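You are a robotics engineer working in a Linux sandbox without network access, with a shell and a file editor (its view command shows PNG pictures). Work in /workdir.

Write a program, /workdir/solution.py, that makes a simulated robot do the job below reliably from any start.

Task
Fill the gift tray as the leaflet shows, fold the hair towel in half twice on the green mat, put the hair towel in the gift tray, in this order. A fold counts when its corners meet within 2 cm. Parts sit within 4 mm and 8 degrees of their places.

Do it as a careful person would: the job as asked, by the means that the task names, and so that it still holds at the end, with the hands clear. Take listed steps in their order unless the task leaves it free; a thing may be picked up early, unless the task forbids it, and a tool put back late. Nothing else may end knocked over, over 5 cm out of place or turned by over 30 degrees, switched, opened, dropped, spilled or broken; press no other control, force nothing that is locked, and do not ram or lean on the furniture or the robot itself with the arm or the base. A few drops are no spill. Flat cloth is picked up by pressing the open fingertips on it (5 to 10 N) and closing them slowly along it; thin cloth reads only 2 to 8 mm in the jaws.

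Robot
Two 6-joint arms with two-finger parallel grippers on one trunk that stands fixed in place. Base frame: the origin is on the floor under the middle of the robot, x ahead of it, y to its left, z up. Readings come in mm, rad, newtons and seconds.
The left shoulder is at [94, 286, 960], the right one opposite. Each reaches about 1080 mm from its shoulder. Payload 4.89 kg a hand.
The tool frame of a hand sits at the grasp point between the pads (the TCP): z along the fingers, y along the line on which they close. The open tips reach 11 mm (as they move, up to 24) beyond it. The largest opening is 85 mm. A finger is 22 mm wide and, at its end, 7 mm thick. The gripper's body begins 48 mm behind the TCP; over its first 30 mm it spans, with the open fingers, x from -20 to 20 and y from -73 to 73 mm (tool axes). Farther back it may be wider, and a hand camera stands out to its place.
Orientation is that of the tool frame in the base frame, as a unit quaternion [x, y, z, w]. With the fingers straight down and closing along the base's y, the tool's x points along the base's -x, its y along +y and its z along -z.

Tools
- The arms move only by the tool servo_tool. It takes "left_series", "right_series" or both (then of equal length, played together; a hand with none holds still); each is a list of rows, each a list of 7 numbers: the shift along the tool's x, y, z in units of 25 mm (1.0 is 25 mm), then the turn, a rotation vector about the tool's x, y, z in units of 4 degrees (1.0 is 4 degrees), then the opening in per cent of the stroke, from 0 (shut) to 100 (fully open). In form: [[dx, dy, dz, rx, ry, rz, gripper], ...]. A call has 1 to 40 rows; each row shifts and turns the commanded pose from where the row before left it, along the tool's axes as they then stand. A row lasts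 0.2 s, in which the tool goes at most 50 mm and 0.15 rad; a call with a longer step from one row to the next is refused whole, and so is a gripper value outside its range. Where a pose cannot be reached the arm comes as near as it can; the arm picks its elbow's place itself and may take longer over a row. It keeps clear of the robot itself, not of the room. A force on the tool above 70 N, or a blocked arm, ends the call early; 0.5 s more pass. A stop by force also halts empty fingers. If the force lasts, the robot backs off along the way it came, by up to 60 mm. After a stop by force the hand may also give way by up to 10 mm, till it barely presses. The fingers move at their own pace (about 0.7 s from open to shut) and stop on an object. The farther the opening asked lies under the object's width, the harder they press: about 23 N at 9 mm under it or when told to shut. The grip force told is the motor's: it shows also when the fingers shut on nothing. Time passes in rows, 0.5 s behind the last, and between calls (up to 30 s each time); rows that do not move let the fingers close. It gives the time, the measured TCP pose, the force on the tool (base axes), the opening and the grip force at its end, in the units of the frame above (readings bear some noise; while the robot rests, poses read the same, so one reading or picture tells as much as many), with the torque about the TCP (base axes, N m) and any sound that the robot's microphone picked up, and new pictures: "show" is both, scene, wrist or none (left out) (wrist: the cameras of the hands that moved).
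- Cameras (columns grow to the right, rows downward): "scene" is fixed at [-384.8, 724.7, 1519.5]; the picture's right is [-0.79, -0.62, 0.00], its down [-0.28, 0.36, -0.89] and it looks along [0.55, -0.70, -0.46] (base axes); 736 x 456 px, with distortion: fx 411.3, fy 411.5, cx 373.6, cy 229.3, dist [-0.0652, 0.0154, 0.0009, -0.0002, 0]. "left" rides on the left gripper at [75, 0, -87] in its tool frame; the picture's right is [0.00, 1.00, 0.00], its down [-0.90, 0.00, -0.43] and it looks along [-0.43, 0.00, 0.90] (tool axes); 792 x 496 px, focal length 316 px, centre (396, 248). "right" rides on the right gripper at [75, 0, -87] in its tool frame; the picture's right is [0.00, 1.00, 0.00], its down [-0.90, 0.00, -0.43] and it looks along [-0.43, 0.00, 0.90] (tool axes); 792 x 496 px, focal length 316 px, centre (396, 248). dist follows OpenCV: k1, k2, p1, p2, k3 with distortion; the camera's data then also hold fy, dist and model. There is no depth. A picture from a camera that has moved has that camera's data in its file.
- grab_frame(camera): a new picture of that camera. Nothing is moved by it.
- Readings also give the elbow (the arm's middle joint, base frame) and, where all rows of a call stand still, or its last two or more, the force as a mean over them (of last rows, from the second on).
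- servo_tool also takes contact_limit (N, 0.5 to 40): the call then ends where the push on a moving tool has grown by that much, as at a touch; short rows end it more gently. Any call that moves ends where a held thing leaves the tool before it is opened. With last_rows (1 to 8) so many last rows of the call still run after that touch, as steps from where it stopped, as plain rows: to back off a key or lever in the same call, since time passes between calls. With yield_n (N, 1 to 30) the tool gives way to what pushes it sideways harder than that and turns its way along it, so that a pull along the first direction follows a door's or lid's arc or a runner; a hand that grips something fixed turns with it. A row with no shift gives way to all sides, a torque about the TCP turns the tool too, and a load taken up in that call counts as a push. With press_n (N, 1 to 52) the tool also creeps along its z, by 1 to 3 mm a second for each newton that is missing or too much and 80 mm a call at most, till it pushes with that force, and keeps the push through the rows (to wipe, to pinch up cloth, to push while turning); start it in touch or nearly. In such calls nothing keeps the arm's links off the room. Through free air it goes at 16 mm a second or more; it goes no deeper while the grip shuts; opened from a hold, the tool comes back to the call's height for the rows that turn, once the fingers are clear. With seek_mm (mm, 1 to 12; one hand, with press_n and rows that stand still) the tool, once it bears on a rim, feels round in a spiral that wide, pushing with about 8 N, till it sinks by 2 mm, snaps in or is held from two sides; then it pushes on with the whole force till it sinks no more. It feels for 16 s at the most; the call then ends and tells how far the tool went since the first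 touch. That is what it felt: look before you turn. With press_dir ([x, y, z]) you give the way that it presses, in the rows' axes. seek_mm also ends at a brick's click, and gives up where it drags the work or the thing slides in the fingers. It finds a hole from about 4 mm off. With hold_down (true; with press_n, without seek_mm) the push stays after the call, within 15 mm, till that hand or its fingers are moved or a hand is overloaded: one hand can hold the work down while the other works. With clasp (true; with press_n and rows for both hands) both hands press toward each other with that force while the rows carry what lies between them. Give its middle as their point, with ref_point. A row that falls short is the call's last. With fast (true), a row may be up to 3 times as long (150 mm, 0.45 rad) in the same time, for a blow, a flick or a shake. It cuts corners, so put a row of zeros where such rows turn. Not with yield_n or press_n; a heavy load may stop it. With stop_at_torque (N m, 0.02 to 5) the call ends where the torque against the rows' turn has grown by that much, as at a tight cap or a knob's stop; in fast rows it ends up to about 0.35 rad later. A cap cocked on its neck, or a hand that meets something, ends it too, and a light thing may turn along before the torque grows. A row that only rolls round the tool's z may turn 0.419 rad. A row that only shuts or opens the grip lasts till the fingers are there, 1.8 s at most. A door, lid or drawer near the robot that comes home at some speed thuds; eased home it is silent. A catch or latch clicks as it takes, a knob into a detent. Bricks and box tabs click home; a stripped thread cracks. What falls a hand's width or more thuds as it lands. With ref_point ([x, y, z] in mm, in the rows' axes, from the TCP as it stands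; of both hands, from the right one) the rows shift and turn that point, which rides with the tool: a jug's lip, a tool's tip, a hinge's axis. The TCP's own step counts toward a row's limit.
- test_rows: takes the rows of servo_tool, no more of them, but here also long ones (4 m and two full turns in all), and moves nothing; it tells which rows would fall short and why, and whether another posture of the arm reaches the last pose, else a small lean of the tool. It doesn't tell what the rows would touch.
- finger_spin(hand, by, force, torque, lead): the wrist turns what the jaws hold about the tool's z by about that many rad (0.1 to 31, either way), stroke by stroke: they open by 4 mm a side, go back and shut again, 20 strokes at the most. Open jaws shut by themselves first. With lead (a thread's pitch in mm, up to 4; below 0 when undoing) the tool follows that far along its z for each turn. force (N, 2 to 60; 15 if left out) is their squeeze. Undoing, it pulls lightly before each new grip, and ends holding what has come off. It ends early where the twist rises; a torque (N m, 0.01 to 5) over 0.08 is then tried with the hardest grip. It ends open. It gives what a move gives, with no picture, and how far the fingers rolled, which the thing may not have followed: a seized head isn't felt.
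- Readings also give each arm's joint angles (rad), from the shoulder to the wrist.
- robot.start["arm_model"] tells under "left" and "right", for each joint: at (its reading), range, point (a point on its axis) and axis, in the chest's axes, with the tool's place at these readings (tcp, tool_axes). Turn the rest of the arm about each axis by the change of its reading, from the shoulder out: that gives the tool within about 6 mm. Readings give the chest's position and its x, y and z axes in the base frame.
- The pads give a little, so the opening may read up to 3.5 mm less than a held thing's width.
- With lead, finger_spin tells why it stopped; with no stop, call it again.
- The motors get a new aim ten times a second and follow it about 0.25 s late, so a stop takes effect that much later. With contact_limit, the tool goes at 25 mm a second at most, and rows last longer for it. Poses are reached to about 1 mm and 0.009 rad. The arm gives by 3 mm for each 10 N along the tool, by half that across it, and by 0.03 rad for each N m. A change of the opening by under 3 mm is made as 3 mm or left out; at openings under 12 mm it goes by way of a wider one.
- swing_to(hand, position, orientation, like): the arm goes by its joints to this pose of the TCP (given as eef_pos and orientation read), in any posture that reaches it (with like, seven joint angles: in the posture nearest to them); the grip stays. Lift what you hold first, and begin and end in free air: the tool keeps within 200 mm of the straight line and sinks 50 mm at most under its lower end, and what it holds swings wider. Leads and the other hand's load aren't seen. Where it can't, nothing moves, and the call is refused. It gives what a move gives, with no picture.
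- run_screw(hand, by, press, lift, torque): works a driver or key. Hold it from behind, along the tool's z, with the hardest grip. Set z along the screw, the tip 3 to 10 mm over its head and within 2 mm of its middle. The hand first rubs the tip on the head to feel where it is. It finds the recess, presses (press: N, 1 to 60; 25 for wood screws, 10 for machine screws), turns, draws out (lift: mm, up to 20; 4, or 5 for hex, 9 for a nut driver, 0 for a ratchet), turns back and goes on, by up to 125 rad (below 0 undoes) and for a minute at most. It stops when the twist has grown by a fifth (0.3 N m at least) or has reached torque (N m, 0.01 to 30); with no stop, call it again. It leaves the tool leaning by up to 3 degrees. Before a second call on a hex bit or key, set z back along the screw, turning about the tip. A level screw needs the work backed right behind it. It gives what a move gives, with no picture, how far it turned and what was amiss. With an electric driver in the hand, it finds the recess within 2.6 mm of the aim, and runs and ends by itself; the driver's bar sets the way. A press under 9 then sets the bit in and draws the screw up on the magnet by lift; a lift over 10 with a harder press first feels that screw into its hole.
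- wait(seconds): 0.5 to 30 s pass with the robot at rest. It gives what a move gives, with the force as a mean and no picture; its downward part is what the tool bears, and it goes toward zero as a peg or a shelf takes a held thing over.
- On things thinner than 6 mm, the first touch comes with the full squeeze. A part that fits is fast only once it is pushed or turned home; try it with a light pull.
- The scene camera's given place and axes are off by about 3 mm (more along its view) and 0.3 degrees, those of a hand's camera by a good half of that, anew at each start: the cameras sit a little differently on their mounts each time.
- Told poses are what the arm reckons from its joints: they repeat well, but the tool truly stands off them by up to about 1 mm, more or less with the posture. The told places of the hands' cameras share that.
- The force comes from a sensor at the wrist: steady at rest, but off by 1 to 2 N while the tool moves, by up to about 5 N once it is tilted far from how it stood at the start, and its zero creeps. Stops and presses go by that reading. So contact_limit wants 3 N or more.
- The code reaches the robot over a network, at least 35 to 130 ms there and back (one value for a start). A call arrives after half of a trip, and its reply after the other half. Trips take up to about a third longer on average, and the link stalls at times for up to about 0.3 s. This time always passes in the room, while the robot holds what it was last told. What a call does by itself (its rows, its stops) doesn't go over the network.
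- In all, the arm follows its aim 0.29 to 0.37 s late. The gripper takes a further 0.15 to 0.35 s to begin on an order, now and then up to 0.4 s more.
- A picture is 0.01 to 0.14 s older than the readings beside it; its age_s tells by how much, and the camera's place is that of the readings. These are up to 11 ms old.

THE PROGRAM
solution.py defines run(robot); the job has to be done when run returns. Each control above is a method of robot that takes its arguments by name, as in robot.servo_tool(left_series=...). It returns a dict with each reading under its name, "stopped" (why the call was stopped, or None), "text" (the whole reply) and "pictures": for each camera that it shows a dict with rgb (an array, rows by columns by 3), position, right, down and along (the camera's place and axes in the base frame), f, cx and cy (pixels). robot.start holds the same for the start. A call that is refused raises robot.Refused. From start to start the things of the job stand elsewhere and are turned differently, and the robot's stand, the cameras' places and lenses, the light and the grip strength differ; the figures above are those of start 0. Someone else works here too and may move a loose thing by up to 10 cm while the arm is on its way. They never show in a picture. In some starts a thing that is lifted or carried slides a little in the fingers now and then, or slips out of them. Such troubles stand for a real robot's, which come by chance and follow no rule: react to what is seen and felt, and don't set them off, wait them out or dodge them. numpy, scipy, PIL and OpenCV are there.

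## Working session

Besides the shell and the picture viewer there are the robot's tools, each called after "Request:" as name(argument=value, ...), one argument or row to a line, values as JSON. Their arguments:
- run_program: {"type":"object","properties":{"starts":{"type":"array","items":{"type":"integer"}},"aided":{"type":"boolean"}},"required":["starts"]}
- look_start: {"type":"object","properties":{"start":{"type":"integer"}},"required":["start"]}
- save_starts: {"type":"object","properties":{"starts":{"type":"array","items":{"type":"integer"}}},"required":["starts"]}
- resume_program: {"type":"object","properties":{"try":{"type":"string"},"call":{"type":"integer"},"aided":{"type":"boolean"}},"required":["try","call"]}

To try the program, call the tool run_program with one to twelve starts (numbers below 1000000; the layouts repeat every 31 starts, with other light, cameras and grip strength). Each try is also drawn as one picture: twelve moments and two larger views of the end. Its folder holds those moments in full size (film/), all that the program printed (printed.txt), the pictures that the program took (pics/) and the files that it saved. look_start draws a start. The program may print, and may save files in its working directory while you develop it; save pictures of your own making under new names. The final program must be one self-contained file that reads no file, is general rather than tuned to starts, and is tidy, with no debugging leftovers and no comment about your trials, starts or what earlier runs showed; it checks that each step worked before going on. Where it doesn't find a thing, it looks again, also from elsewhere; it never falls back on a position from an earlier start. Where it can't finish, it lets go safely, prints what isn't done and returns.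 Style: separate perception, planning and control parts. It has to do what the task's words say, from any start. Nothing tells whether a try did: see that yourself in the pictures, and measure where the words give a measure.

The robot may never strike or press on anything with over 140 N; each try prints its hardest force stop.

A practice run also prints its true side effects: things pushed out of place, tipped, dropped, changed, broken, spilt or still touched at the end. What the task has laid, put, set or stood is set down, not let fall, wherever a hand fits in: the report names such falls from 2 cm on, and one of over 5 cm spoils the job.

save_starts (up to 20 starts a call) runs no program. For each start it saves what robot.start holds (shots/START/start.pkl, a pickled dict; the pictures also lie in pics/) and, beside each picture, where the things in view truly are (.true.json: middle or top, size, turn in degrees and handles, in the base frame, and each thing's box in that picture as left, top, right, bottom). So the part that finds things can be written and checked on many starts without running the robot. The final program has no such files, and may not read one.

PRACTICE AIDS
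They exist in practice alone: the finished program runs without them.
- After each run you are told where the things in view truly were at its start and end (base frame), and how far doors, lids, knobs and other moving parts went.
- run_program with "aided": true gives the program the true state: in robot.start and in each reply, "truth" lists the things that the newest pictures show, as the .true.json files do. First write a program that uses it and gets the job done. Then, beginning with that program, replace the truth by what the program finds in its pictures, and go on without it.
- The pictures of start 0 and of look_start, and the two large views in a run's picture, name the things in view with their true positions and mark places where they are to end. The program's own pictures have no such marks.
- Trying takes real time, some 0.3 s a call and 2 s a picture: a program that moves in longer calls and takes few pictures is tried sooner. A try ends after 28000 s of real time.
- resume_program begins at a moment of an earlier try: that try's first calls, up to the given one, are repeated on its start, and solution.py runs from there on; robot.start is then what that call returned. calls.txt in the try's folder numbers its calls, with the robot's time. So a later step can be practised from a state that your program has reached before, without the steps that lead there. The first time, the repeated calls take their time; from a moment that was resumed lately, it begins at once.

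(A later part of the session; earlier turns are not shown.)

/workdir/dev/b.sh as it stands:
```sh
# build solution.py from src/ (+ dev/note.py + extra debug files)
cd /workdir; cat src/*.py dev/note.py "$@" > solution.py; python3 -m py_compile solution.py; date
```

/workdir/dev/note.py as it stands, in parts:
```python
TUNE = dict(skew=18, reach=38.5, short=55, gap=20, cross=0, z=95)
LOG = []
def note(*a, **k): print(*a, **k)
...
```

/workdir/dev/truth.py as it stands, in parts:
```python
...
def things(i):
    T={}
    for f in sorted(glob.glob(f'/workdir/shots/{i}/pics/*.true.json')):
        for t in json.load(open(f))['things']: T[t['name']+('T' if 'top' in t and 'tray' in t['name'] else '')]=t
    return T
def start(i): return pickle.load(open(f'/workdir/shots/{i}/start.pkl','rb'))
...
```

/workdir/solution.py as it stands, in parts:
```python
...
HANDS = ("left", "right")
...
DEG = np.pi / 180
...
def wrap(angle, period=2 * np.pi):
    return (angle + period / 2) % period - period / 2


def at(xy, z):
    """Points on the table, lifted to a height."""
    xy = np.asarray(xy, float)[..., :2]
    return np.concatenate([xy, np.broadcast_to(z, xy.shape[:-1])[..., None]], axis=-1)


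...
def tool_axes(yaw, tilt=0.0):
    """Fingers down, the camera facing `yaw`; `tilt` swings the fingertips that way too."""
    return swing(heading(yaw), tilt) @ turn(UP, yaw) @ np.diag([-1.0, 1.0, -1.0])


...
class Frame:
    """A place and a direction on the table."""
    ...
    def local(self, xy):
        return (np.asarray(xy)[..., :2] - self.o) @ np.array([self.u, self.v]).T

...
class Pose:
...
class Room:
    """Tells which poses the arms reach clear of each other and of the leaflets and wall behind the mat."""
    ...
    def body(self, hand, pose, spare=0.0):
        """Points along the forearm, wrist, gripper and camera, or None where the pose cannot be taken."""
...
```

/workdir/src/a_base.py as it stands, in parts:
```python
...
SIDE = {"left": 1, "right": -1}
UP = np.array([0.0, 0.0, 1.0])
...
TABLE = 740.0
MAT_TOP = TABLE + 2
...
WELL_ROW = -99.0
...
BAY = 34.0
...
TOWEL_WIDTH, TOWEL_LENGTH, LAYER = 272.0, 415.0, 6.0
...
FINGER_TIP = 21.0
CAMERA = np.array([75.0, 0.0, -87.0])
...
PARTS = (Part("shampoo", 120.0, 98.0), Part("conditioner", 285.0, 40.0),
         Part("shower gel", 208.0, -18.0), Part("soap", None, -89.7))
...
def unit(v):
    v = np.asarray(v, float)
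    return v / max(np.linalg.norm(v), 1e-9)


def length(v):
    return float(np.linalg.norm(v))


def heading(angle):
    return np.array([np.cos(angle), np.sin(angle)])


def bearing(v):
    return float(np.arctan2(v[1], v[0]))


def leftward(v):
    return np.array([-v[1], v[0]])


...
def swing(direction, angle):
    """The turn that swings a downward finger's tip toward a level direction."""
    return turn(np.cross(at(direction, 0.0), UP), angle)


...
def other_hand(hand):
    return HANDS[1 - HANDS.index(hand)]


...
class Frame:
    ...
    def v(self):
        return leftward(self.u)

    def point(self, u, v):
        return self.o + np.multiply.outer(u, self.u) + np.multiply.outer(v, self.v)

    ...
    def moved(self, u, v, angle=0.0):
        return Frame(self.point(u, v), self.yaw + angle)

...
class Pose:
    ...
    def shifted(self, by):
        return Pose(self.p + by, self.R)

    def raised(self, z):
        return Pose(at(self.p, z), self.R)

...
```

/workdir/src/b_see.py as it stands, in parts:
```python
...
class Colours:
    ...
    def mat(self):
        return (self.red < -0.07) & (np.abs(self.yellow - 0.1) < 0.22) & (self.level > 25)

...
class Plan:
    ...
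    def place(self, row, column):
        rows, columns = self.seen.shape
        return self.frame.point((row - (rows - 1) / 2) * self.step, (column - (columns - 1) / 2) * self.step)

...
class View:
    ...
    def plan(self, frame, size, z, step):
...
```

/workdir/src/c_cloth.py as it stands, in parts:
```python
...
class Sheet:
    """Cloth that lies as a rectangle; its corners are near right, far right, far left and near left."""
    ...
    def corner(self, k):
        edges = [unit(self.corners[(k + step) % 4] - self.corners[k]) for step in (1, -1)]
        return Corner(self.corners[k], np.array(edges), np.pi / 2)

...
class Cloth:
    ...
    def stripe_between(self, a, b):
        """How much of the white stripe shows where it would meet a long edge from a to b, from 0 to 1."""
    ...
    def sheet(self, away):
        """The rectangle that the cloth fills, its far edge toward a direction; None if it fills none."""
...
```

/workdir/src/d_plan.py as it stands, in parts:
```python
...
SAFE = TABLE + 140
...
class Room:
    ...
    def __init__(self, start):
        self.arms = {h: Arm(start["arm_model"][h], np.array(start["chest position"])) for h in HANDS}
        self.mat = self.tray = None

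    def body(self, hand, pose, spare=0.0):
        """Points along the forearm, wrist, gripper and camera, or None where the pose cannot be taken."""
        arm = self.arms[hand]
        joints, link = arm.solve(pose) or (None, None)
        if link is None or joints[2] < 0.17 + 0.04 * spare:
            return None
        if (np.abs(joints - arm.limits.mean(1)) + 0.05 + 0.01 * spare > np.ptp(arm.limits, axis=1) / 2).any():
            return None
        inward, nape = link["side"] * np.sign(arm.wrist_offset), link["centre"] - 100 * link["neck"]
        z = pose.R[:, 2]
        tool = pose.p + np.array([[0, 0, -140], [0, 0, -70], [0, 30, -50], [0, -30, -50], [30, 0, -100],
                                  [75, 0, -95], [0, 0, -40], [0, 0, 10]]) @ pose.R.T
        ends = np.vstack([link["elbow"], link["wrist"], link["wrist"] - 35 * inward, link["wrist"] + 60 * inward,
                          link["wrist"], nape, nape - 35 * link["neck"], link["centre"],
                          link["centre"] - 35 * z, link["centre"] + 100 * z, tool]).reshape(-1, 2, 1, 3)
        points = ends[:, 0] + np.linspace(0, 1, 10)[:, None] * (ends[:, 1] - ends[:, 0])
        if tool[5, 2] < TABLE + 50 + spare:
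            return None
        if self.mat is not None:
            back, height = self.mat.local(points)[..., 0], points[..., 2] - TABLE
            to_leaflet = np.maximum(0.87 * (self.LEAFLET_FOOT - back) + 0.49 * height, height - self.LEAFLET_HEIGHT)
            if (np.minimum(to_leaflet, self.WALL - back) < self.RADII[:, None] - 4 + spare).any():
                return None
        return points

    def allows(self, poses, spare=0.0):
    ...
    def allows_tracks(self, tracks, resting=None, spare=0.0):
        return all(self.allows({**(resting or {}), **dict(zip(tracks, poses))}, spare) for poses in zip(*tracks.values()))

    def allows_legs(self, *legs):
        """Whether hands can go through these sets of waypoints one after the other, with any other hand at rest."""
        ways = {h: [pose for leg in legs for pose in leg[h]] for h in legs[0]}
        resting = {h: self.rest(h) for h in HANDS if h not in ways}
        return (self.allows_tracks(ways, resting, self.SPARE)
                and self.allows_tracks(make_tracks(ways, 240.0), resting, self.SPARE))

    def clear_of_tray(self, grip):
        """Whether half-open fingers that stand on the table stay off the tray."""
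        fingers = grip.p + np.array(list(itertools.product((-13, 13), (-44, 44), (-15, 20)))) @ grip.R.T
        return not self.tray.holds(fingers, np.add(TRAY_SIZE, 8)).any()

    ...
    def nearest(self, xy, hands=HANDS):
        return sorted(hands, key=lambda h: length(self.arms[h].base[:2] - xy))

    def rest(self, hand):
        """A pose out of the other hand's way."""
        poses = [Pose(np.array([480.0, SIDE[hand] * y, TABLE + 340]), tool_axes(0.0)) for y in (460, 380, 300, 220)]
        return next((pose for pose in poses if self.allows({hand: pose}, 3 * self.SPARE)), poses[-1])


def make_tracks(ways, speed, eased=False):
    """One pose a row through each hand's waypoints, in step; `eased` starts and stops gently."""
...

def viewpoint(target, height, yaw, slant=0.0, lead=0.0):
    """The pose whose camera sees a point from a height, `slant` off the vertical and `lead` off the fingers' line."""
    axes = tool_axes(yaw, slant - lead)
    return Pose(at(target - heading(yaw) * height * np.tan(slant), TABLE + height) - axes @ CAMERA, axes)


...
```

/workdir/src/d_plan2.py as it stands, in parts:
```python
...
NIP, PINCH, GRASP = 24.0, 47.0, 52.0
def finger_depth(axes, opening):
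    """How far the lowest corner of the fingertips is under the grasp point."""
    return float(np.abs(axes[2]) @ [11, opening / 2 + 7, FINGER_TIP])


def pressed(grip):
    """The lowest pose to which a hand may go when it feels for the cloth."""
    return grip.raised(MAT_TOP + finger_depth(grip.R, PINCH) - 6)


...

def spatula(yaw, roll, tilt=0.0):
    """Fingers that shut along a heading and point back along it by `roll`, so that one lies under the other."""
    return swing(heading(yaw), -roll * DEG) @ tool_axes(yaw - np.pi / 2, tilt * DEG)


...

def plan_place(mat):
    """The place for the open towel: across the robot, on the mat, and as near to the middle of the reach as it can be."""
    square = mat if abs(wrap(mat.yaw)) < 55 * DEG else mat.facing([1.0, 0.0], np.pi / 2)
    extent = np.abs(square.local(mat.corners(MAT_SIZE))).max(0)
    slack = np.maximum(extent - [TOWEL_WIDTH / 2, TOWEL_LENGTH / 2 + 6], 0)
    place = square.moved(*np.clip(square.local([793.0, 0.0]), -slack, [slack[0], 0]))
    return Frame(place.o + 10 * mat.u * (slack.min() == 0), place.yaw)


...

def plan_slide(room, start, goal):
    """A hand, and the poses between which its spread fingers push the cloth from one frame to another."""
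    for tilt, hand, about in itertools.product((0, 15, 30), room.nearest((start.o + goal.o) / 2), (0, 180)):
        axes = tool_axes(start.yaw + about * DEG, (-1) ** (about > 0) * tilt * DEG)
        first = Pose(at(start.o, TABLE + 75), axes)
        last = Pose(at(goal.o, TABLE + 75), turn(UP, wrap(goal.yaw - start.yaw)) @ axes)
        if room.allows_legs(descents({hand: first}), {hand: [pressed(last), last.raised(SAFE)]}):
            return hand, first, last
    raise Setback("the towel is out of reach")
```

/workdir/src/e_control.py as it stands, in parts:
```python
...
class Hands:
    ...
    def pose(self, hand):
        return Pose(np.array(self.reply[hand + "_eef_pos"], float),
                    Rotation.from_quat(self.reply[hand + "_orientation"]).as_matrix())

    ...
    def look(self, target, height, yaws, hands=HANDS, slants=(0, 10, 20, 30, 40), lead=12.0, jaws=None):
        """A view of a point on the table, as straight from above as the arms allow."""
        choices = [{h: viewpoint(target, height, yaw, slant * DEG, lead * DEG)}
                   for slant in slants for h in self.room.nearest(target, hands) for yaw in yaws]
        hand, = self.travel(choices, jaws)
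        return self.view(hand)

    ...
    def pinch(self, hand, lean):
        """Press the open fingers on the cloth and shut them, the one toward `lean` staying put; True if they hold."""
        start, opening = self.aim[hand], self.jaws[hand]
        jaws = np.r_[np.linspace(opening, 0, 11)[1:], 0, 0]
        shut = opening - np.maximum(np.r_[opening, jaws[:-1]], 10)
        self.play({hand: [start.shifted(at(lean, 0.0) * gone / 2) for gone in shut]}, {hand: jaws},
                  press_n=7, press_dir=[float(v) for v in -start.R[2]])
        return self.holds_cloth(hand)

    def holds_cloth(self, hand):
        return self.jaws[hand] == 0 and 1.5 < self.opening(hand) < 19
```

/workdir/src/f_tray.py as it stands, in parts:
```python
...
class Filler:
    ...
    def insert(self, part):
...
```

```bash
cd /workdir
cat dev/fake.py dev/truth.py dev/t_layout.py dev/mont.py; python3 - <<'P'
import sys; sys.path.insert(0,'dev')
from truth import things
for i in range(31):
    T=things(i); m=T.get('green mat'); 
    print(i, m and (m['top'][:2], m['yaw']), [ (k[:6], v.get('middle',v.get('top'))[:2]) for k,v in T.items() if 'tray' in k or 'leaf' in k])
P
```

```text
"""dry run without physics: python3 dev/fake.py START"""
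import sys, pickle, json, runpy, numpy as np
from scipy.spatial.transform import Rotation as Rot
class Fake:
    class Refused(Exception): pass
    def __init__(s, i):
        s.start = pickle.load(open(f'shots/{i}/start.pkl', 'rb'))
        s.start['truth'] = json.load(open(f'shots/{i}/pics/000_right.true.json'))['things']; s.st = dict(s.start); s.fake = True
    def servo_tool(s, **k):
        s.st = dict(s.st)
        for h in ('left', 'right'):
            if h + '_series' not in k: continue
            p = np.array(s.st[h + '_eef_pos'], float); R = Rot.from_quat(s.st[h + '_orientation'])
            rows = k[h + '_series']; assert len(rows) <= 40
            for r in rows:
                assert np.linalg.norm(r[:3]) <= 2.001 and np.linalg.norm(r[3:6]) * 4 <= 8.6, r
                p = p + R.apply(np.array(r[:3]) * 25); R = R * Rot.from_rotvec(np.array(r[3:6]) * 4, degrees=True)
            s.st[h + '_eef_pos'] = p; s.st[h + '_orientation'] = R.as_quat(); s.st[h + '_opening'] = max(4, rows[-1][6] * .85)
        s.st['time'] = round(s.st['time'] + len(rows) * .2 + .9, 1)
        return s.st
    def grab_frame(s, camera): return s.st
    def wait(s, seconds): return s.st
if __name__ == '__main__':
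    run = runpy.run_path('solution.py')['run']
    for i in sys.argv[1:]:
        f = Fake(int(i.split(":")[0]))
        if ":" in i: f.k = int(i.split(":")[1])
        run(f)
import json,glob,pickle,numpy as np
def things(i):
    T={}
    for f in sorted(glob.glob(f'/workdir/shots/{i}/pics/*.true.json')):
        for t in json.load(open(f))['things']: T[t['name']+('T' if 'top' in t and 'tray' in t['name'] else '')]=t
    return T
def start(i): return pickle.load(open(f'/workdir/shots/{i}/start.pkl','rb'))
ALL=list(range(40))+[62,93,124,155,186,217,248,279,310,341]
import sys,time; sys.path.insert(0,'dev')
from truth import *
exec(open('src/a_base.py').read()+open('src/b_see.py').read())
for i in ALL[:40]:
    s=start(i); T=things(i); t=time.time()
    r=find_mat_and_tray([View(s['pictures'][h],85) for h in HANDS])
    if r is None: print(i,None); continue
    m=T.get('green mat'); tr=T.get('gift tray')
    print(i, (r[0].o-m['top'][:2]).round() if m else r[0], round(wrap(r[0].yaw/DEG-m['yaw']-90,360),1) if m else '', (r[1].o-tr['centre'][:2]).round() if tr else r[0].local(r[1].o).round(), round(wrap(r[1].yaw-r[0].yaw)/DEG,1), end=' | ')
print(time.time()-t)
import sys,cv2,numpy as np
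def mont(files,out,cols,scale=1.0,labels=None):
    ims=[cv2.imread(f) if isinstance(f,str) else f for f in files]
    h=max(i.shape[0] for i in ims);w=max(i.shape[1] for i in ims)
    w2,h2=int(w*scale),int(h*scale)
    rows=(len(ims)+cols-1)//cols
    M=np.zeros((rows*h2,cols*w2,3),np.uint8)
    for k,i in enumerate(ims):
        j=cv2.resize(i,None,fx=scale,fy=scale,interpolation=cv2.INTER_AREA if scale<1 else cv2.INTER_CUBIC)[:h2,:w2]
        j=j.copy()
        if labels: cv2.putText(j,str(labels[k]),(4,16),0,0.55,(0,0,0),3);cv2.putText(j,str(labels[k]),(4,16),0,0.55,(255,255,255),1)
        r,c=divmod(k,cols);M[r*h2:r*h2+j.shape[0],c*w2:c*w2+j.shape[1]]=j
    cv2.imwrite(out,M)
if __name__=='__main__':
    out,cols,scale=sys.argv[1],int(sys.argv[2]),float(sys.argv[3])
    fs=sys.argv[4:]
    mont(fs,out,cols,scale,[f.replace('/pics/','/').replace('.png','')[-28:] for f in fs])Traceback (most recent call last):
  File "<stdin>", line 5, in <module>
TypeError: 'NoneType' object is not subscriptable
```

```bash
cd /workdir && rm -f view/a.png && python3 dev/mont.py view/a.png 2 1.0 shots/3/pics/*scene.png shots/17/pics/*scene.png shots/24/pics/*scene.png shots/20/pics/*scene.png; ls shots/3 shots/3/pics
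```

```text
shots/3:
pics
start.pkl

shots/3/pics:
000_left.json
000_left.png
000_left.true.json
000_right.json
000_right.png
000_right.true.json
000_scene.json
000_scene.png
000_scene.true.json
```

View /workdir/view/a.png

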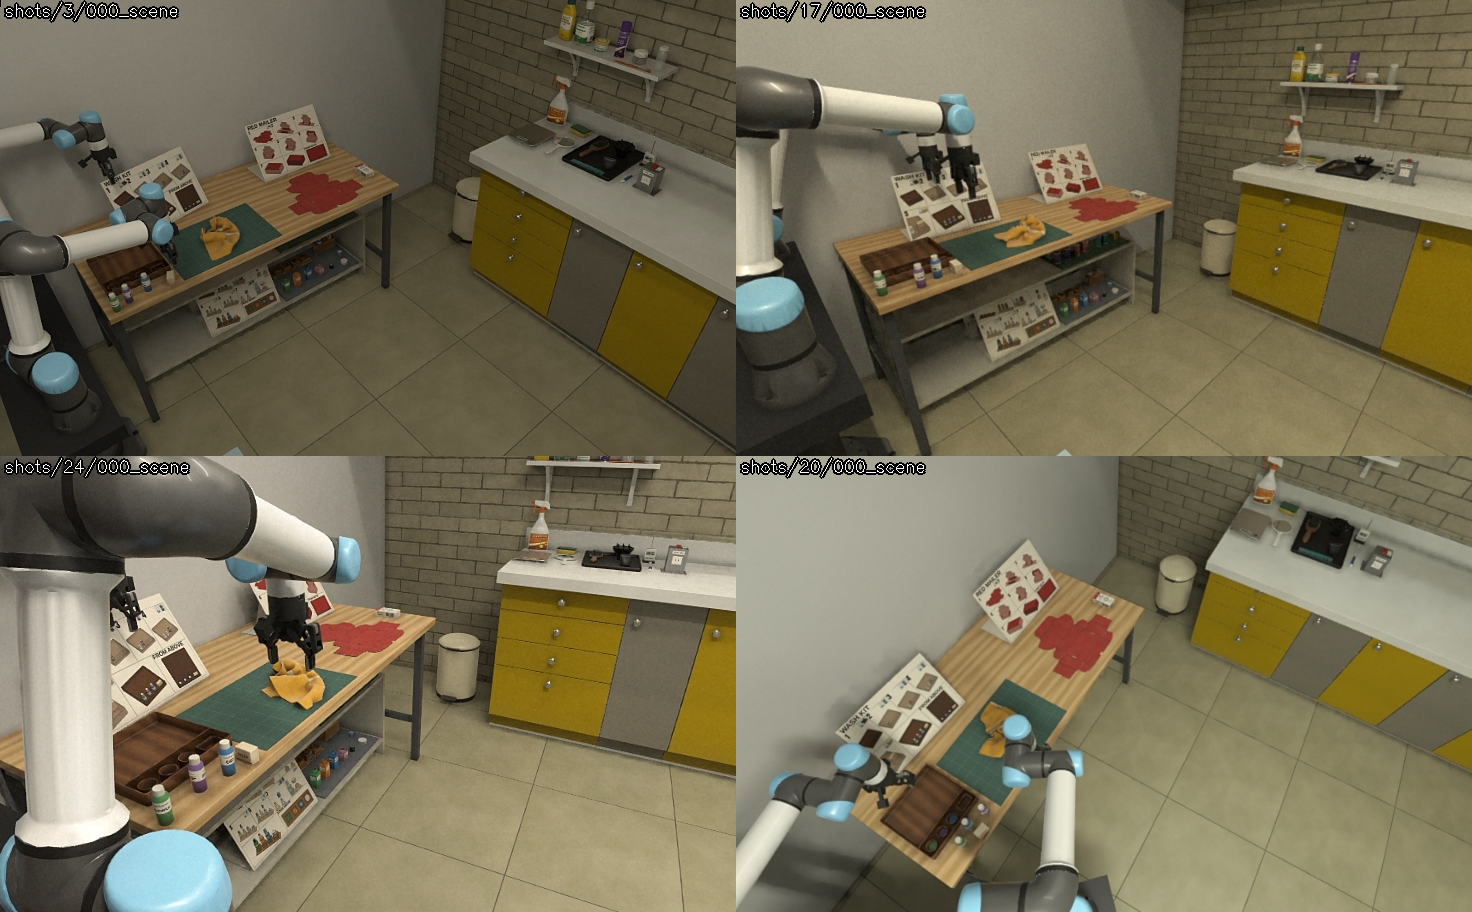

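```bash
cd /workdir && python3 - <<'P'
import sys; sys.path.insert(0,'dev')
from truth import *
for i in range(31):
    T=things(i); m=T.get('green mat'); 
    print(i, m and (m['top'][:2], m['yaw']), end=' | ')
s=start(0); print(); print(s['arm_model']['left'])
print(things(3).keys())
for k,v in things(3).items(): print(k, {a:b for a,b in v.items() if a!='box'})
P
```

```text
0 ([775.0, -155.0], -90.0) | 1 ([825.0, -205.0], -90.0) | 2 ([775.0, -155.0], -90.0) | 3 None | 4 ([825.0, -105.0], -90.0) | 5 ([825.0, -5.0], -90.0) | 6 ([775.0, -155.0], -90.0) | 7 ([775.0, -105.0], -90.0) | 8 ([775.0, -5.0], -90.0) | 9 ([775.0, -55.0], -90.0) | 10 ([775.0, -155.0], -90.0) | 11 ([825.0, -205.0], -90.0) | 12 ([825.0, -55.0], -90.0) | 13 ([775.0, -155.0], -90.0) | 14 ([775.0, 45.0], -90.0) | 15 ([775.0, -55.0], -90.0) | 16 ([775.0, -105.0], -90.0) | 17 ([855.0, 75.0], 0.0) | 18 ([855.0, 75.0], 0.0) | 19 ([775.0, -55.0], -90.0) | 20 ([799.0, -269.0], -45.0) | 21 ([775.0, -55.0], -90.0) | 22 ([775.0, -5.0], -90.0) | 23 ([825.0, -5.0], -90.0) | 24 ([855.0, 75.0], 0.0) | 25 ([775.0, -5.0], -90.0) | 26 ([825.0, -5.0], -90.0) | 27 ([775.0, -155.0], -90.0) | 28 ([825.0, 95.0], -90.0) | 29 ([775.0, -155.0], -90.0) | 30 ([825.0, -5.0], -90.0) | 
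{'at': [-0.24958, 0.08587, 0.0, 1.67115, 1.75702, 1.57149, -0.25203], 'range': [[-2.96706, 2.96706], [-1.65806, 1.95477], [0.0, 0.0], [0.03491, 2.86234], [-1.15192, 4.76475], [-2.96706, 2.96706], [-3.05433, 3.05433]], 'point': [[60.0, 420.0, 0.0], [94.1, 286.3, 0.0], [94.1, 286.3, 0.0], [97.1, 422.2, 423.4], [470.3, 517.4, 350.9], [501.7, 394.3, 350.9], [598.6, 419.1, 250.9]], 'axis': [[0.0, 0.0, -1.0], [-0.2471, 0.969, 0.0], [0.0, 0.0, 0.0], [-0.2471, 0.969, 0.0], [0.2471, -0.969, 0.0], [0.969, 0.2471, 0.0001], [0.0, -0.0008, 1.0]], 'slides': [False, False, False, False, False, False, False], 'tcp': [598.6, 419.2, 108.8], 'tool_axes': [[-1.0, 0.0023, 0.0001], [0.0023, 1.0, 0.0008], [0.0, 0.0008, -1.0]]}
dict_keys(['mini shampoo', 'mini conditioner', 'mini shower gel', 'wrapped soap', 'hair towel', 'gift trayT', 'gift leaflet', 'gift tray'])
mini shampoo {'name': 'mini shampoo', 'centre': [336.0, 19.0, 782.0], 'size': [32.0, 32.0, 84.0], 'yaw': -123.0, 'tilt': 0, 'foot_top_z': [740.0, 824.0]}
mini conditioner {'name': 'mini conditioner', 'centre': [392.0, 36.0, 782.0], 'size': [32.0, 32.0, 84.0], 'yaw': -1.0, 'tilt': 0, 'foot_top_z': [740.0, 824.0]}
mini shower gel {'name': 'mini shower gel', 'centre': [477.0, 52.0, 782.0], 'size': [32.0, 32.0, 84.0], 'yaw': 20.0, 'tilt': 0, 'foot_top_z': [740.0, 824.0]}
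wrapped soap {'name': 'wrapped soap', 'centre': [572.0, 35.0, 760.0], 'size': [28.0, 50.0, 40.0], 'yaw': -25.0, 'tilt': 0, 'foot_top_z': [740.0, 780.0]}
hair towel {'name': 'hair towel', 'centre': [873.0, 176.0, 766.0], 'corners': [[936.0, 310.0, 752.0], [815.0, 239.0, 781.0], [762.0, 43.0, 745.0], [903.0, 78.0, 761.0]], 'top_z': 814.0, 'own_corners': [[882.0, 167.0, 745.0], [936.0, 310.0, 752.0], [815.0, 239.0, 781.0], [762.0, 43.0, 745.0]], 'lies_open': 0.3}
gift trayT {'name': 'gift tray', 'top': [465.0, 264.0, 745.0], 'size': [190.0, 258.0], 'yaw': -90.0}
gift leaflet {'name': 'gift leaflet', 'centre': [732.0, 515.0, 873.0], 'size': [420.0, 193.0, 265.0], 'yaw': 11.0, 'tilt': 0, 'foot_top_z': [740.0, 1005.0]}
gift tray {'name': 'gift tray', 'centre': [465.0, 230.0, 757.0], 'size': [268.0, 268.0, 35.0], 'yaw': -90.0, 'tilt': 0, 'foot_top_z': [740.0, 775.0]}
```

```bash
cd /workdir && for s in 3 17 24 18 20; do echo "== $s"; cut -c1-230 runs/037_start$s/printed.txt 2>/dev/null; done; cat > dev/t_reach.py <<'P'
import sys; sys.path.insert(0,'dev')
from truth import *
exec(open('solution.py').read())
R=Room(start(0))
for h in HANDS:
  b=R.arms[h].base[:2]; print(h,b)
  for z in (30,140,280):
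    out=[]
    for t in (0,10,15,20,25,30,40,50,60,80):
        r=max([r for r in range(700,1250,2) if R.body(h,Pose(at(b+[r,0],TABLE+z),tool_axes(np.pi,-t*DEG)),2) is not None] or [0]); out.append((t,r))
    print(z,out)
P
python3 dev/t_reach.py
```

```text
== 3
shift -2.5 1.0 0.94
t15 a0.30  
  open-1 [(1,34),(3,32)] [6.1, 4.2];  half 195 [5.3, 4.2];t70 a0.62  
  open+1 [(0,31),(3,18)] [4.2, 2.3];  half 180 [4.2, 1.9];t114 a1.01 (7,7) [278,279,418,408] [[-1,5],[-3,1],[-2,3],[13,-23]]
  f1 [5.7, 6.1];SETBACK stopped in row 13 (left hand): the arm was blocked (forearm on something outside); the com
t161 a0.52 (6,12) [142,144,415,423] [[-9,8],[-3,0],[-7,-1],[-1,-8]]
 FORCED  MISS l 0.0 [];  MISS r 1.5 [6.5, 1.5];nip  open+1 [(0,29),(2,21)] [6.5, 8.0];  half 172 [5.7, 7.6];t247 a0.60  
  open+1 [(0,32),(2,63)] [6.5, 5.3];  half 178 [4.6, 4.9];t300 a0.91 (8,12) [232,274,418,401] [[12,6],[-54,19],[-2,3],[0,0]]
  open-1 [(1,33),(3,37)] [4.2, 8.4];  half 195 [4.2, 6.1];t348 a0.60  
nip  open+1 [(0,32),(3,55)] [4.2, 3.4];  half 165 [4.2, 3.4];t395 a1.00 (8,14) [274,270,415,395] [[11,6],[5,-4],[4,2],[-1,0]]
SETBACK the open towel is out of reach
t398 a1.00 (8,15) [275,269,414,394] [[11,6],[5,-5],[5,2],[-1,0]]
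SETBACK the open towel is out of reach
t402 a1.00 (8,15) [274,270,415,394] [[11,6],[6,-5],[4,2],[-1,0]]
SETBACK the open towel is out of reach
t406 a1.00 (8,14) [274,270,415,397] [[11,6],[5,-3],[4,2],[-1,0]]
SETBACK the open towel is out of reach
t409 a1.00 (8,14) [274,270,415,395] [[11,6],[5,-4],[5,2],[-1,0]]
SETBACK the open towel is out of reach
t413 a1.00 (8,15) [273,270,414,395] [[11,6],[6,-4],[4,2],[-1,0]]
SETBACK the open towel is out of reach
t416 a1.00 (8,15) [273,270,415,396] [[11,6],[6,-4],[4,2],[-1,0]]
SETBACK the open towel is out of reach
t420 a1.00 (8,14) [273,270,415,396] [[11,6],[6,-3],[4,2],[-1,0]]
SETBACK the open towel is out of reach
t423 a1.00 (8,15) [274,271,415,395] [[11,6],[5,-4],[4,2],[-1,0]]
SETBACK the open towel is out of reach
t426 a1.00 (7,14) [273,270,415,397] [[12,6],[6,-2],[5,2],[0,0]]
SETBACK the open towel is out of reach
t430 a1.00 (7,15) [273,270,415,395] [[11,6],[5,-4],[4,2],[-1,0]]
SETBACK the open towel is out of reach
t433 a1.00 (8,14) [273,270,414,397] [[11,5],[7,-3],[4,2],[-1,-1]]
SETBACK the open towel is out of reach
t437 a1.00 (7,13) [274,270,415,397] [[12,6],[6,-3],[5,1],[-1,0]]
SETBACK the open towel is out of reach
== 17
shift 2.0 -0.5 0.94
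t23 a0.34  
  slide l [-145.   33.] 0 [];t39 a0.53  
  open-1 [(1,35),(3,31)] [4.5, 4.8];  half 195 [3.9, 4.5];t86 a0.61  
  MISS r 0.0 [6.4];  MISS r 0.0 [6.4];SETBACK the fingers did not get hold of the towel
t141 a0.60  
  MISS l 0.0 [];  MISS l 0.0 [];SETBACK the fingers did not get hold of the towel
t177 a0.60  
  open-1 [(0,35),(3,26)] [6.4, 8.4];  half 160 [4.5, 6.4];t223 a0.81 (4,13) [225,223,398,415] [[41,1],[1,-2],[-2,-6],[32,-3]]
  open+1 [(1,24),(2,34)] [8.4, 7.6];  half 175 [4.8, 4.5];t275 a1.01 (3,12) [270,265,425,411] [[2,12],[3,7],[3,3],[-1,5]]
  f1 [8.1, 6.4];t320 a0.35  
SETBACK the towel is out of reach
LAYBACK the arms cannot take that way
== 24
shift -0.5 -4.0 0.91
t22 a0.31  
  open+1 [(1,31),(3,30)] [4.7, 4.7];  half 194 [3.9, 4.7];t70 a0.63  
  slide l [-56. -17.] 0 [];t82 a0.64  
  open+1 [(1,50),(2,30)] [7.0, 4.3];  half 167 [6.2, 4.3];t123 a0.80 (7,22) [220,201,416,413] [[-1,16],[-42,19],[-68,7],[5,11]]
  open-1 [(0,33),(3,17)] [3.9, 4.3];  half 167 [3.9, 3.9];t164 a1.03 (4,17) [270,269,417,426] [[2,18],[3,13],[1,4],[1,0]]
  f1 [6.2, 4.3];t200 a0.54 (3,18) [140,129,431,432] [[-16,26],[1,15],[2,-1],[-11,9]]
nip  open+1 [(1,31),(3,4)] [3.5, 5.1];  half 184 [3.1, 2.3];t240 a1.06 (2,9) [276,272,430,427] [[2,16],[-1,18],[3,0],[1,0]]
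  f1 [4.7, 4.3];t276 a0.53 (4,16) [141,130,423,423] [[-13,24],[-2,5],[3,-3],[-26,13]]
SETBACK the folded towel cannot be brought within reach
t281 a0.53 (6,16) [141,130,419,425] [[-12,23],[-1,4],[3,-6],[-26,10]]
SETBACK the folded towel cannot be brought within reach
t286 a0.53 (4,16) [141,132,424,419] [[-12,24],[-1,5],[2,0],[-27,16]]
SETBACK the folded towel cannot be brought within reach
t291 a0.53 (7,15) [141,130,418,426] [[-12,24],[-1,5],[4,-7],[-25,9]]
SETBACK the folded towel cannot be brought within reach
t296 a0.53 (3,16) [141,132,424,420] [[-12,24],[-1,5],[2,0],[-27,16]]
SETBACK the folded towel cannot be brought within reach
t302 a0.53 (4,16) [141,131,422,423] [[-12,23],[-1,4],[3,-4],[-26,12]]
SETBACK the folded towel cannot be brought within reach
t308 a0.54 (4,15) [141,130,422,424] [[-12,24],[-1,5],[3,-4],[-26,12]]
SETBACK the folded towel cannot be brought within reach
t312 a0.53 (10,14) [141,129,419,429] [[-13,23],[-2,4],[4,-10],[-25,6]]
SETBACK the folded towel cannot be brought within reach
t317 a0.53 (4,16) [141,131,422,424] [[-12,23],[-1,5],[3,-4],[-26,12]]
SETBACK the folded towel cannot be brought within reach
t322 a0.53 (4,16) [141,132,424,418] [[-12,24],[-2,5],[2,2],[-27,18]]
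SETBACK the folded towel cannot be brought within reach
t328 a0.54 (5,15) [141,130,422,424] [[-12,23],[-2,4],[3,-5],[-26,11]]
SETBACK the folded towel cannot be brought within reach
t333 a0.53 (9,15) [141,129,420,428] [[-12,23],[-1,4],[5,-9],[-25,7]]
SETBACK the folded towel cannot be brought within reach
t338 a0.53 (5,15) [141,131,422,425] [[-12,24],[-1,5],[3,-4],[-26,11]]
SETBACK the folded towel cannot be brought within reach
== 18
shift 3.5 1.0 0.94
t22 a0.36  
  open+1 [(1,32),(3,34)] [2.4, 4.5];  half 192 [4.5];SETBACK the towel is not to be seen
SETBACK the towel is not to be seen
SETBACK the towel is not to be seen
SETBACK the towel is not to be seen
SETBACK the towel is not to be seen
SETBACK the towel is not to be seen
SETBACK the towel is not to be seen
SETBACK the towel is not to be seen
SETBACK the towel is not to be seen
SETBACK the towel is not to be seen
SETBACK the towel is not to be seen
SETBACK the towel is not to be seen
SETBACK the towel is not to be seen
SETBACK the towel is not to be seen
SETBACK the towel is not to be seen
SETBACK the towel is not to be seen
SETBACK the towel is not to be seen
SETBACK the towel is not to be seen
SETBACK the towel is not to be seen
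== 20
shift -0.5 -8.0 0.92
t15 a0.36  
  open+1 [(3,32),(1,30)] [5.5, 8.1];  half 194 [4.4, 3.3];t66 a0.47  
  open-1 [(3,9),(0,30)] [7.8, 6.7];  half 163 [7.0, 6.3];t109 a0.96 (2,19) [268,225,407,407] [[0,-2],[2,0],[-1,8],[26,-9]]
  open+1 [(2,33),(1,31)] [6.3, 6.3];  half 180 [4.4, 3.3];t160 a1.00 (7,10) [272,280,420,405] [[0,2],[0,1],[-5,3],[0,1]]
  f1 [4.1, 6.3];t196 a0.52 (5,15) [142,139,416,424] [[-5,9],[-1,4],[-4,1],[-4,-4]]
 FORCED  MISS r 1.1 [6.3, 1.1];nip  open+1 [(2,28),(0,20)] [8.9];SETBACK stopped in row 3 (left hand): the held thing left the tool; the commanded pose is now the 
t250 a0.46 (16,25) 
  open-1 [(2,124),(0,117)] [10.0, 8.1];  half 161 [8.5, 4.8];t296 a0.48 (8,19) [135,122,386,411] [[-1,3],[-45,23],[-2,7],[-1,-6]]
nip  open+1 [(2,22),(0,30)] [6.3, 3.3];  half 179 [3.7, 3.3];t340 a1.02 (6,7) [276,275,418,412] [[0,4],[-3,2],[1,-3],[1,1]]
  f1 [6.7, 4.4];t377 a0.53 (6,11) [145,138,422,424] [[-10,12],[-5,5],[-3,2],[-2,-7]]
  slide r [-40.  24.] -15 [];t392 a0.52 (5,5) [144,140,420,410] [[-9,11],[-6,5],[-5,1],[-3,-6]]
  f2 r0>22 [10.7];t413 a0.28 (12,22) [154,148,191,194] S96 [[-20,-3],[-16,-9],[8,84],[10,68]]
  slide r [67. 86.] 0 [];t425 a0.28 (22,21) [166,142,190,186] S102 [[-31,-5],[-27,-12],[8,66],[2,85]]
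nip  open-1 [(3,101),(0,120)] [1.9, 5.5];SETBACK stopped in row 4 (left hand): the held thing left the tool; the commanded pose is now the 
LAYBACK the arms cannot take that way
left [ 60.  419.9]
30 [(0, 854), (10, 884), (15, 890), (20, 888), (25, 880), (30, 864), (40, 816), (50, 744), (60, 0), (80, 0)]
140 [(0, 854), (10, 884), (15, 890), (20, 888), (25, 880), (30, 864), (40, 816), (50, 744), (60, 0), (80, 0)]
280 [(0, 854), (10, 884), (15, 890), (20, 888), (25, 880), (30, 864), (40, 816), (50, 744), (60, 0), (80, 0)]
right [  60.  -420.1]
30 [(0, 854), (10, 884), (15, 888), (20, 888), (25, 878), (30, 864), (40, 816), (50, 744), (60, 0), (80, 0)]
140 [(0, 854), (10, 884), (15, 888), (20, 888), (25, 878), (30, 864), (40, 816), (50, 744), (60, 0), (80, 0)]
280 [(0, 854), (10, 884), (15, 888), (20, 888), (25, 878), (30, 864), (40, 816), (50, 744), (60, 0), (80, 0)]
```

```bash
cd /workdir && sed -i 's/tool_axes(np.pi,-t\*DEG)/swing([1,0],t*DEG)@tool_axes(np.pi\/2)/' dev/t_reach.py && python3 dev/t_reach.py | head -4; python3 -c "
exec(open('solution.py').read())
import sys; sys.path.insert(0,'dev'); from truth import *
print(vars(Room(start(0)).arms['left']))
for i in range(31):
    t=things(i).get('gift leaflet'); m=things(i).get('green mat') or dict(top=[855,175],yaw=0); M=Frame(np.array(m['top'][:2],float),m['yaw']*DEG+np.pi/2)
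    if t: print(i, M.local(np.array(t['centre'])).round(), round(wrap(t['yaw']-m['yaw'],180)), end=' | ')
"
```

```text
left [ 60.  419.9]
30 [(0, 918), (10, 960), (15, 978), (20, 996), (25, 1012), (30, 1026), (40, 1050), (50, 1062), (60, 1066), (80, 0)]
140 [(0, 904), (10, 948), (15, 968), (20, 988), (25, 1006), (30, 1024), (40, 1052), (50, 1070), (60, 1078), (80, 1064)]
280 [(0, 862), (10, 910), (15, 934), (20, 956), (25, 978), (30, 998), (40, 1032), (50, 1058), (60, 1074), (80, 1076)]
{'base': array([ 60. , 419.9, 959.9]), 'limits': array([[-2.96706,  2.96706],
       [-1.65806,  1.95477],
       [ 0.03491,  2.86234],
       [-1.15192,  4.76475],
       [-2.96706,  2.96706],
       [-3.05433,  3.05433]]), 'mirror': np.float64(1.0), 'upper': 424.96929333988027, 'fore': 391.9152064338055, 'shoulder_offset': np.float64(-137.98140999999998), 'wrist_offset': np.float64(-134.04736999999997), 'wrist': np.float64(100.01418000000002), 'hand': np.float64(242.11991999999992)}
3 [340. 123.] 11 | 17 [334.  95.] -4 | 18 [358.  59.] -10 | 20 [358. 153.] -4 | 24 [350. 180.] 5 | 
```

```bash
cd /workdir && cp -r src src_v1
python3 - <<'P'
s=open('src/d_plan.py').read()
s=s.replace('''        self.mat = self.tray = None

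''','''        self.mat = self.tray = None
        self.filled = False

''')
s=s.replace('''        if tool[5, 2] < TABLE + 50 + spare:
            return None
        if self.mat is not None:
            back, height = self.mat.local(points)[..., 0], points[..., 2] - TABLE
            to_leaflet = np.maximum(0.87 * (self.LEAFLET_FOOT - back) + 0.49 * height, height - self.LEAFLET_HEIGHT)
            if (np.minimum(to_leaflet, self.WALL - back) < self.RADII[:, None] - 4 + spare).any():
                return None
        return points
''','''        knuckles = pose.p[2] - 48 * z[2] - np.abs(pose.R[2, :2]) @ [20, 63]
        if tool[5, 2] < TABLE + 50 + spare or knuckles < TABLE + 2 + spare / 2:
            return None
        return None if (self.clearance(points) < self.RADII[:, None] - 4 + spare).any() else points

    def clearance(self, points):
        """How far points are from the leaflets, the wall and the bottles in the tray."""
        if self.mat is None:
            return np.inf
        back, height = self.mat.local(points)[..., 0], points[..., 2] - TABLE
        to_leaflet = np.maximum(0.87 * (self.LEAFLET_FOOT - back) + 0.49 * height, height - self.LEAFLET_HEIGHT)
        gaps = [to_leaflet, self.WALL - back]
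        if self.filled:
            beside = np.abs(self.tray.moved(WELL_ROW, PARTS[1].seat).local(points)) - [20, 78]
            gaps.append(np.linalg.norm(np.maximum(at(beside, height - 95), 0), axis=-1))
        return np.min(gaps, axis=0)
''')
s=s.replace('''    def rest(self, hand):''','''    def outward(self, hand, xy):
        """The direction in which an arm reaches for a place."""
        return unit(xy - self.arms[hand].base[:2])

    @property
    def ends(self):
        """Which hand works at the mat's left end (1) and which at its right end (-1)."""
        def stretch(ends):
            return sum(length(self.mat.point(0, 200 * ends[h]) - self.arms[h].base[:2]) ** 4 for h in HANDS)

        return min(SIDE, {h: -side for h, side in SIDE.items()}, key=stretch)

    def rest(self, hand):''')
s=s.replace('''def viewpoint(target, height, yaw, slant=0.0, lead=0.0):
    """The pose whose camera sees a point from a height, `slant` off the vertical and `lead` off the fingers' line."""
    axes = tool_axes(yaw, slant - lead)
    return Pose(at(target - heading(yaw) * height * np.tan(slant), TABLE + height) - axes @ CAMERA, axes)
''','''def viewpoint(target, height, yaw, toward, slant, lead):
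    """The pose whose camera sees a point from a height, slanting `toward` it and `lead` off the fingers' line."""
    axes = swing(toward, slant) @ tool_axes(yaw, -lead)
    return Pose(at(target - toward * height * np.tan(slant), TABLE + height) - axes @ CAMERA, axes)
''')
open('src/d_plan.py','w').write(s)
s=open('src/e_control.py').read()
s=s.replace('''        choices = [{h: viewpoint(target, height, yaw, slant * DEG, lead * DEG)}
                   for slant in slants for h in self.room.nearest(target, hands) for yaw in yaws]
''','''        choices = [{h: viewpoint(target, height, yaw, toward, slant * DEG, lead * DEG)}
                   for slant in slants for h in self.room.nearest(target, hands) for yaw in yaws
                   for toward in (heading(yaw), self.room.outward(h, target))]
''')
s=s.replace('''        return self.holds_cloth(hand)

    def holds_cloth(self, hand):
        return self.jaws[hand] == 0 and 1.5 < self.opening(hand) < 19
''','''        return self.holds_cloth(hand) and self.opening(hand) > 2.8

    def holds_cloth(self, hand):
        return self.jaws[hand] == 0 and 1.2 < self.opening(hand) < 19
''')
open('src/e_control.py','w').write(s)

s=open('src/d_plan2.py').read()
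head=s[:s.index('def pressed(grip)')]
tow=s[s.index('def spatula('):s.index('def plan_place(mat)')]
new=head+'''def fingertips(xy, height, axes, opening=4.0):
    """The pose that has the fingertips over a point, their lowest corner at a height above the table."""
    return Pose(at(xy - FINGER_TIP * axes[:2, 2], TABLE + height + finger_depth(axes, opening)), axes)


def pressed(grip):
    """The lowest pose to which a hand may go when it feels for the cloth."""
    return grip.raised(MAT_TOP + finger_depth(grip.R, PINCH) - 6)


def descents(grips):
    return {h: [grip.raised(SAFE), pressed(grip)] for h, grip in grips.items()}


def plan_place(room):
    """The place on the mat for the open towel: where the two hands reach its corners most easily."""
    def stretch(place):
        return sum(length(place.point(u, 190 * end) - room.arms[h].base[:2]) ** 8
                   for h, end in room.ends.items() for u in (-115, 115))

    return min((room.mat.moved(u, v) for u in range(-30, 31, 15) for v in range(-24, 25, 12)), key=stretch)


@dataclass
class Spreading:
    """A hand's part in lifting the towel by two corners and trailing it on to a place, away (1) or back (-1)."""
    hand: str
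    end: int
    grip: Pose
    axes: np.ndarray
    place: Frame
    sense: float

    def way(self, half):
        """Where the towel is stretched, where the trailing starts, and the trailing itself."""
        profile = [(-60 * self.sense, 320), (-180, 252), (-152, 236), (-94, 198), (88, 25), (114, 10)]
        return [fingertips(self.place.point(self.sense * u, self.end * half), height, self.axes) for u, height in profile]

    def legs(self, half):
        """The whole way, from above the grip, for hands that start twice `half` apart."""
        above = self.grip.raised(SAFE)
        return [above, pressed(self.grip), above, *self.way(half)[:2], self.way(half)[0], *self.way(195)]


def corner_pairs(cloth, place, held, missed):
    """Pairs of the outline's tips, left one first, those likeliest to span an uppermost long edge first."""
    def doubt(pair):
        left, right = pair
        blunt = sum(max(corner.angle / DEG - 105, 0) for corner in pair)
        again = sum(length(left.tip - a) < 90 and length(right.tip - b) < 90 for a, b in held[-3:])
        misses = sum(length(corner.tip - xy) < 50 for corner in pair for xy in missed)
        striped = max(cloth.stripe_between(left.tip, right.tip) - 0.4, 0) / 0.6
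        return (abs(length(left.tip - right.tip) - TOWEL_LENGTH) + 2.5 * blunt + 100 * misses
                - 90 * striped + again * (200 - 150 * striped))

    pairs = itertools.combinations(sorted(cloth.tips(), key=lambda corner: -place.local(corner.tip)[1]), 2)
    return sorted(((left, right) for left, right in pairs if length(left.tip - right.tip) > 150), key=doubt)


def spreadings(room, place, sense, hand, corner, partner):
    """A hand's workable ways to take a corner, the best first: upright and shutting along the edge to be held."""
    end = room.ends[hand]
    along, across = sorted(corner.edges, key=lambda edge: -edge @ (partner.tip - corner.tip))
    spot = corner.tip + 31 * unit(along + unit(along + across) * (1.3 if corner.angle > 70 * DEG else 9))
    lining_up = wrap(place.yaw - end * np.pi / 2 - bearing(along))
    outward = bearing(room.outward(hand, place.point(0, 190 * end)))
    leanings = sorted(outward + np.array([0, 25, -25, 50, -50]) * DEG, key=lambda a: abs(wrap(a - place.yaw)))
    turns = itertools.product((0, 20, -20, 45, -45, 70, -70, 90), (0, 14, -14, 26, -26, 38, -38, -48), (0, 180))
    for twist, tilt, about in sorted(turns, key=lambda t: abs(t[0]) + abs(t[1]) + t[2] / 20):
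        yaw = bearing(along) + (end * 90 + twist + about) * DEG
        grip = fingertips(spot, 2, tool_axes(yaw, tilt * DEG), PINCH)
        if not (room.clear_of_tray(grip) and room.allows_tracks(descents({hand: grip}), spare=room.SPARE)):
            continue
        for lean, toward in itertools.product((20, 32, 44, 54, 64), leanings):
            axes = swing(heading(toward), lean * DEG) @ tool_axes(yaw + lining_up)
            spreading = Spreading(hand, end, grip, axes, place, sense)
            if room.allows_legs({hand: spreading.legs(min(length(corner.tip - partner.tip) / 2 - 28, 160))}):
                yield spreading
                break


def plan_opening(room, place, pairs):
    """Both hands' parts for the first pair of corners that can be lifted, and half their distance at the start.

    The held edge is laid down on the side where it was picked up, or else it would stay turned over as a flap.
    """
    hands = sorted(HANDS, key=lambda h: -room.ends[h])
    for left, right in (order for pair in pairs for order in (pair, pair[::-1])):
        if unit(left.tip - right.tip) @ place.v < -0.6:
            continue
        side = np.sign(leftward(right.tip - left.tip) @ (left.outward + right.outward))
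        for sense in (side, -side):
            options = [itertools.islice(spreadings(room, place, sense, *choice), 5)
                       for choice in zip(hands, (left, right), (right, left))]
            for both in itertools.product(*options):
                half = min(length(both[0].grip.p - both[1].grip.p) / 2, 160)
                if room.allows_legs({spreading.hand: spreading.legs(half) for spreading in both}):
                    return both, half
    return None


def lengthwise_ways(room, sheet, hand, shift):
    """A hand's workable ways from the middle of a short edge, up and down toward the front, the least awkward first."""
    frame, end = sheet.frame, room.ends[hand]
    spot = (sheet.corners[2:] if end > 0 else sheet.corners[:2]).mean(0) - end * 24 * frame.v + 5 * frame.u
    path = [(0, 7, 0, 1), (5, 97, 14, 0.45), (79 + shift, 148, 25, 0),
            (30 + shift, 121, 30, 0), (shift - 7, 86, 38, 0), (shift - 69, 23, 48, 0), (shift - 89, 5.5, 50, 0)]
    options = itertools.product((1.0, 0.8, 0.6, 0.4), range(-32, 25, 8), range(-48, 49, 8), (0, 180))
    for awkward, share, first, last, about in sorted(
            (60 * (1 - share) + abs(first - 3) + abs(last - first) / 2 + about / 60, share, first, last, about)
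            for share, first, last, about in options if abs(last - first) <= 24):
        way = []
        for u, height, roll, skew in path:
            yaw = frame.yaw + (skew * TUNE['skew'] - end * 90) * DEG
            axes = swing(frame.u, share * roll * DEG) @ swing(heading(yaw), np.interp(roll, (0, 38), (first, last)) * DEG)
            way.append(fingertips(spot + u * frame.u + end * 3 * (roll > 0) * frame.v, height, axes @ tool_axes(yaw + about * DEG)))
        if room.clear_of_tray(way[0]) and room.allows_legs(descents({hand: way[0]}), {hand: way}):
            yield awkward, way, (share, first, last, about)


def plan_lengthwise_fold(room, sheet):
    """Both hands' ways and the strip's frame, which is as near to the bay's line as is easy to reach; or None."""
    plans = []
    for shift in range(-30, 121, 30):
        strip = sheet.frame.moved(shift - 35, 0)
        corners = strip.corners((TOWEL_WIDTH / 2, TOWEL_LENGTH))
        sequel = abs(room.mat.local(strip.o)[0]) < 95 and plan_crosswise_fold(room, Sheet(corners))
        options = [itertools.islice(lengthwise_ways(room, sheet, hand, shift), 3) for hand in HANDS] if sequel else [[]]
        for both in itertools.product(*options):
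            ways = {hand: option[1] for hand, option in zip(HANDS, both)}
            if room.allows_legs(descents({h: way[0] for h, way in ways.items()}), ways):
                aside = abs(room.tray.local(strip.o)[0] - BAY)
                plans.append((both[0][0] + both[1][0] + 2 * sequel.awkward + aside / 8, ways, strip, (shift, both[0][2], both[1][2])))
                break
    if plans: note(' F1', min(plans, key=lambda plan: plan[0])[3], end='')
    return min(plans, key=lambda plan: plan[0])[1:3] if plans else None


@dataclass
class Carry:
    """A hand's grip near the strip's left end, the arc to its right end, the opening there and the stroke over it."""
    hand: str
    grip: Pose
    arc: list
    release: list
    stroke: list
    awkward: float

    OPENINGS = (20, 34, 46, 50, 50)


def plan_crosswise_fold(room, strip):
    """The least awkward way to carry one end of the strip over to the other, or None."""
    left, right = strip.corners[2], strip.corners[1]
    frame = Frame(left, bearing(left - right) - np.pi / 2)
    options = itertools.product((0, 12, -12, 22, 32), (0, 12, 22, 32), (0, 12, 24, 34))
    options = sorted((abs(first) + abs(last - first) + roll / 4, first, last, roll) for first, last, roll in options)
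    for (awkward, first, last, roll), hand, about in itertools.product(options, room.nearest(strip.frame.o), (0, np.pi)):
        def tips(origin, v, height, tilt, roll, opening):
            axes = swing(-frame.v, roll * DEG) @ swing(frame.u, tilt * DEG) @ tool_axes(frame.yaw + about)
            return fingertips(origin - 34 * frame.u + v * frame.v, height, axes, opening)

        grip = tips(left, -TUNE['reach'], 11, first, 0, GRASP)
        release = [tips(right, TUNE['short'] - gone, TUNE['high'], last, roll / 3, opening)
                   for gone, opening in zip((0, 0, 5, 12, 18, 20), (10, *Carry.OPENINGS))]
        stroke = [tips(right, v, height, last, roll, 50) for v, height in ((0, TUNE['high']), (-8, 75))]
        if not (room.clear_of_tray(grip) and room.allows_tracks({hand: [pressed(grip), *stroke]})):
            continue
        arc = [grip.toward(release[0], (1 - np.cos(a)) / 2).shifted(130 * np.sin(a) * UP) for a in np.linspace(0, np.pi, 13)[1:]]
        if room.allows_legs(descents({hand: grip}), {hand: arc + release + stroke + [stroke[-1].raised(SAFE)]}):
            note_f2[:] = [hand[0], first, last, roll]
            return Carry(hand, grip, arc, release[1:], stroke, awkward)
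    return None


'''+tow+s[s.index('def plan_slide('):].rstrip()+'''


def plan_laying_back(room, hand, start, place):
    """A way on which one hand trails the towel that hangs from it on to the mat, or None."""
    end, facing = room.ends[hand], bearing(-start.R[:, 0])
    for lean, turned in itertools.product((0, 20, 35, 50), (0, 45, -45, 90, -90, 180)):
        axes = swing(room.outward(hand, place.o), lean * DEG) @ tool_axes(facing + turned * DEG)
        way = [start.raised(max(start.p[2], TABLE + 300)),
               fingertips(place.point(10, -30 * end), 300, axes), fingertips(place.point(10, 130 * end), 25, axes)]
        for way in (way, way[1:]):
            if room.allows_tracks(make_tracks({hand: [start, *way]}, 240.0), {other_hand(hand): room.rest(other_hand(hand))}):
                return way
    return None


'''
open('src/d_plan2.py','w').write(new)
s=open('dev/note.py').read()
s=s.replace("TUNE = dict(skew=18, reach=38.5, short=55, gap=20, cross=0, z=95)","TUNE = dict(skew=18, reach=38.5, short=91, high=34, gap=20, cross=0, z=95)\nnote_f2 = []")
open('dev/note.py','w').write(s)
P
```

```text
(no output)
```

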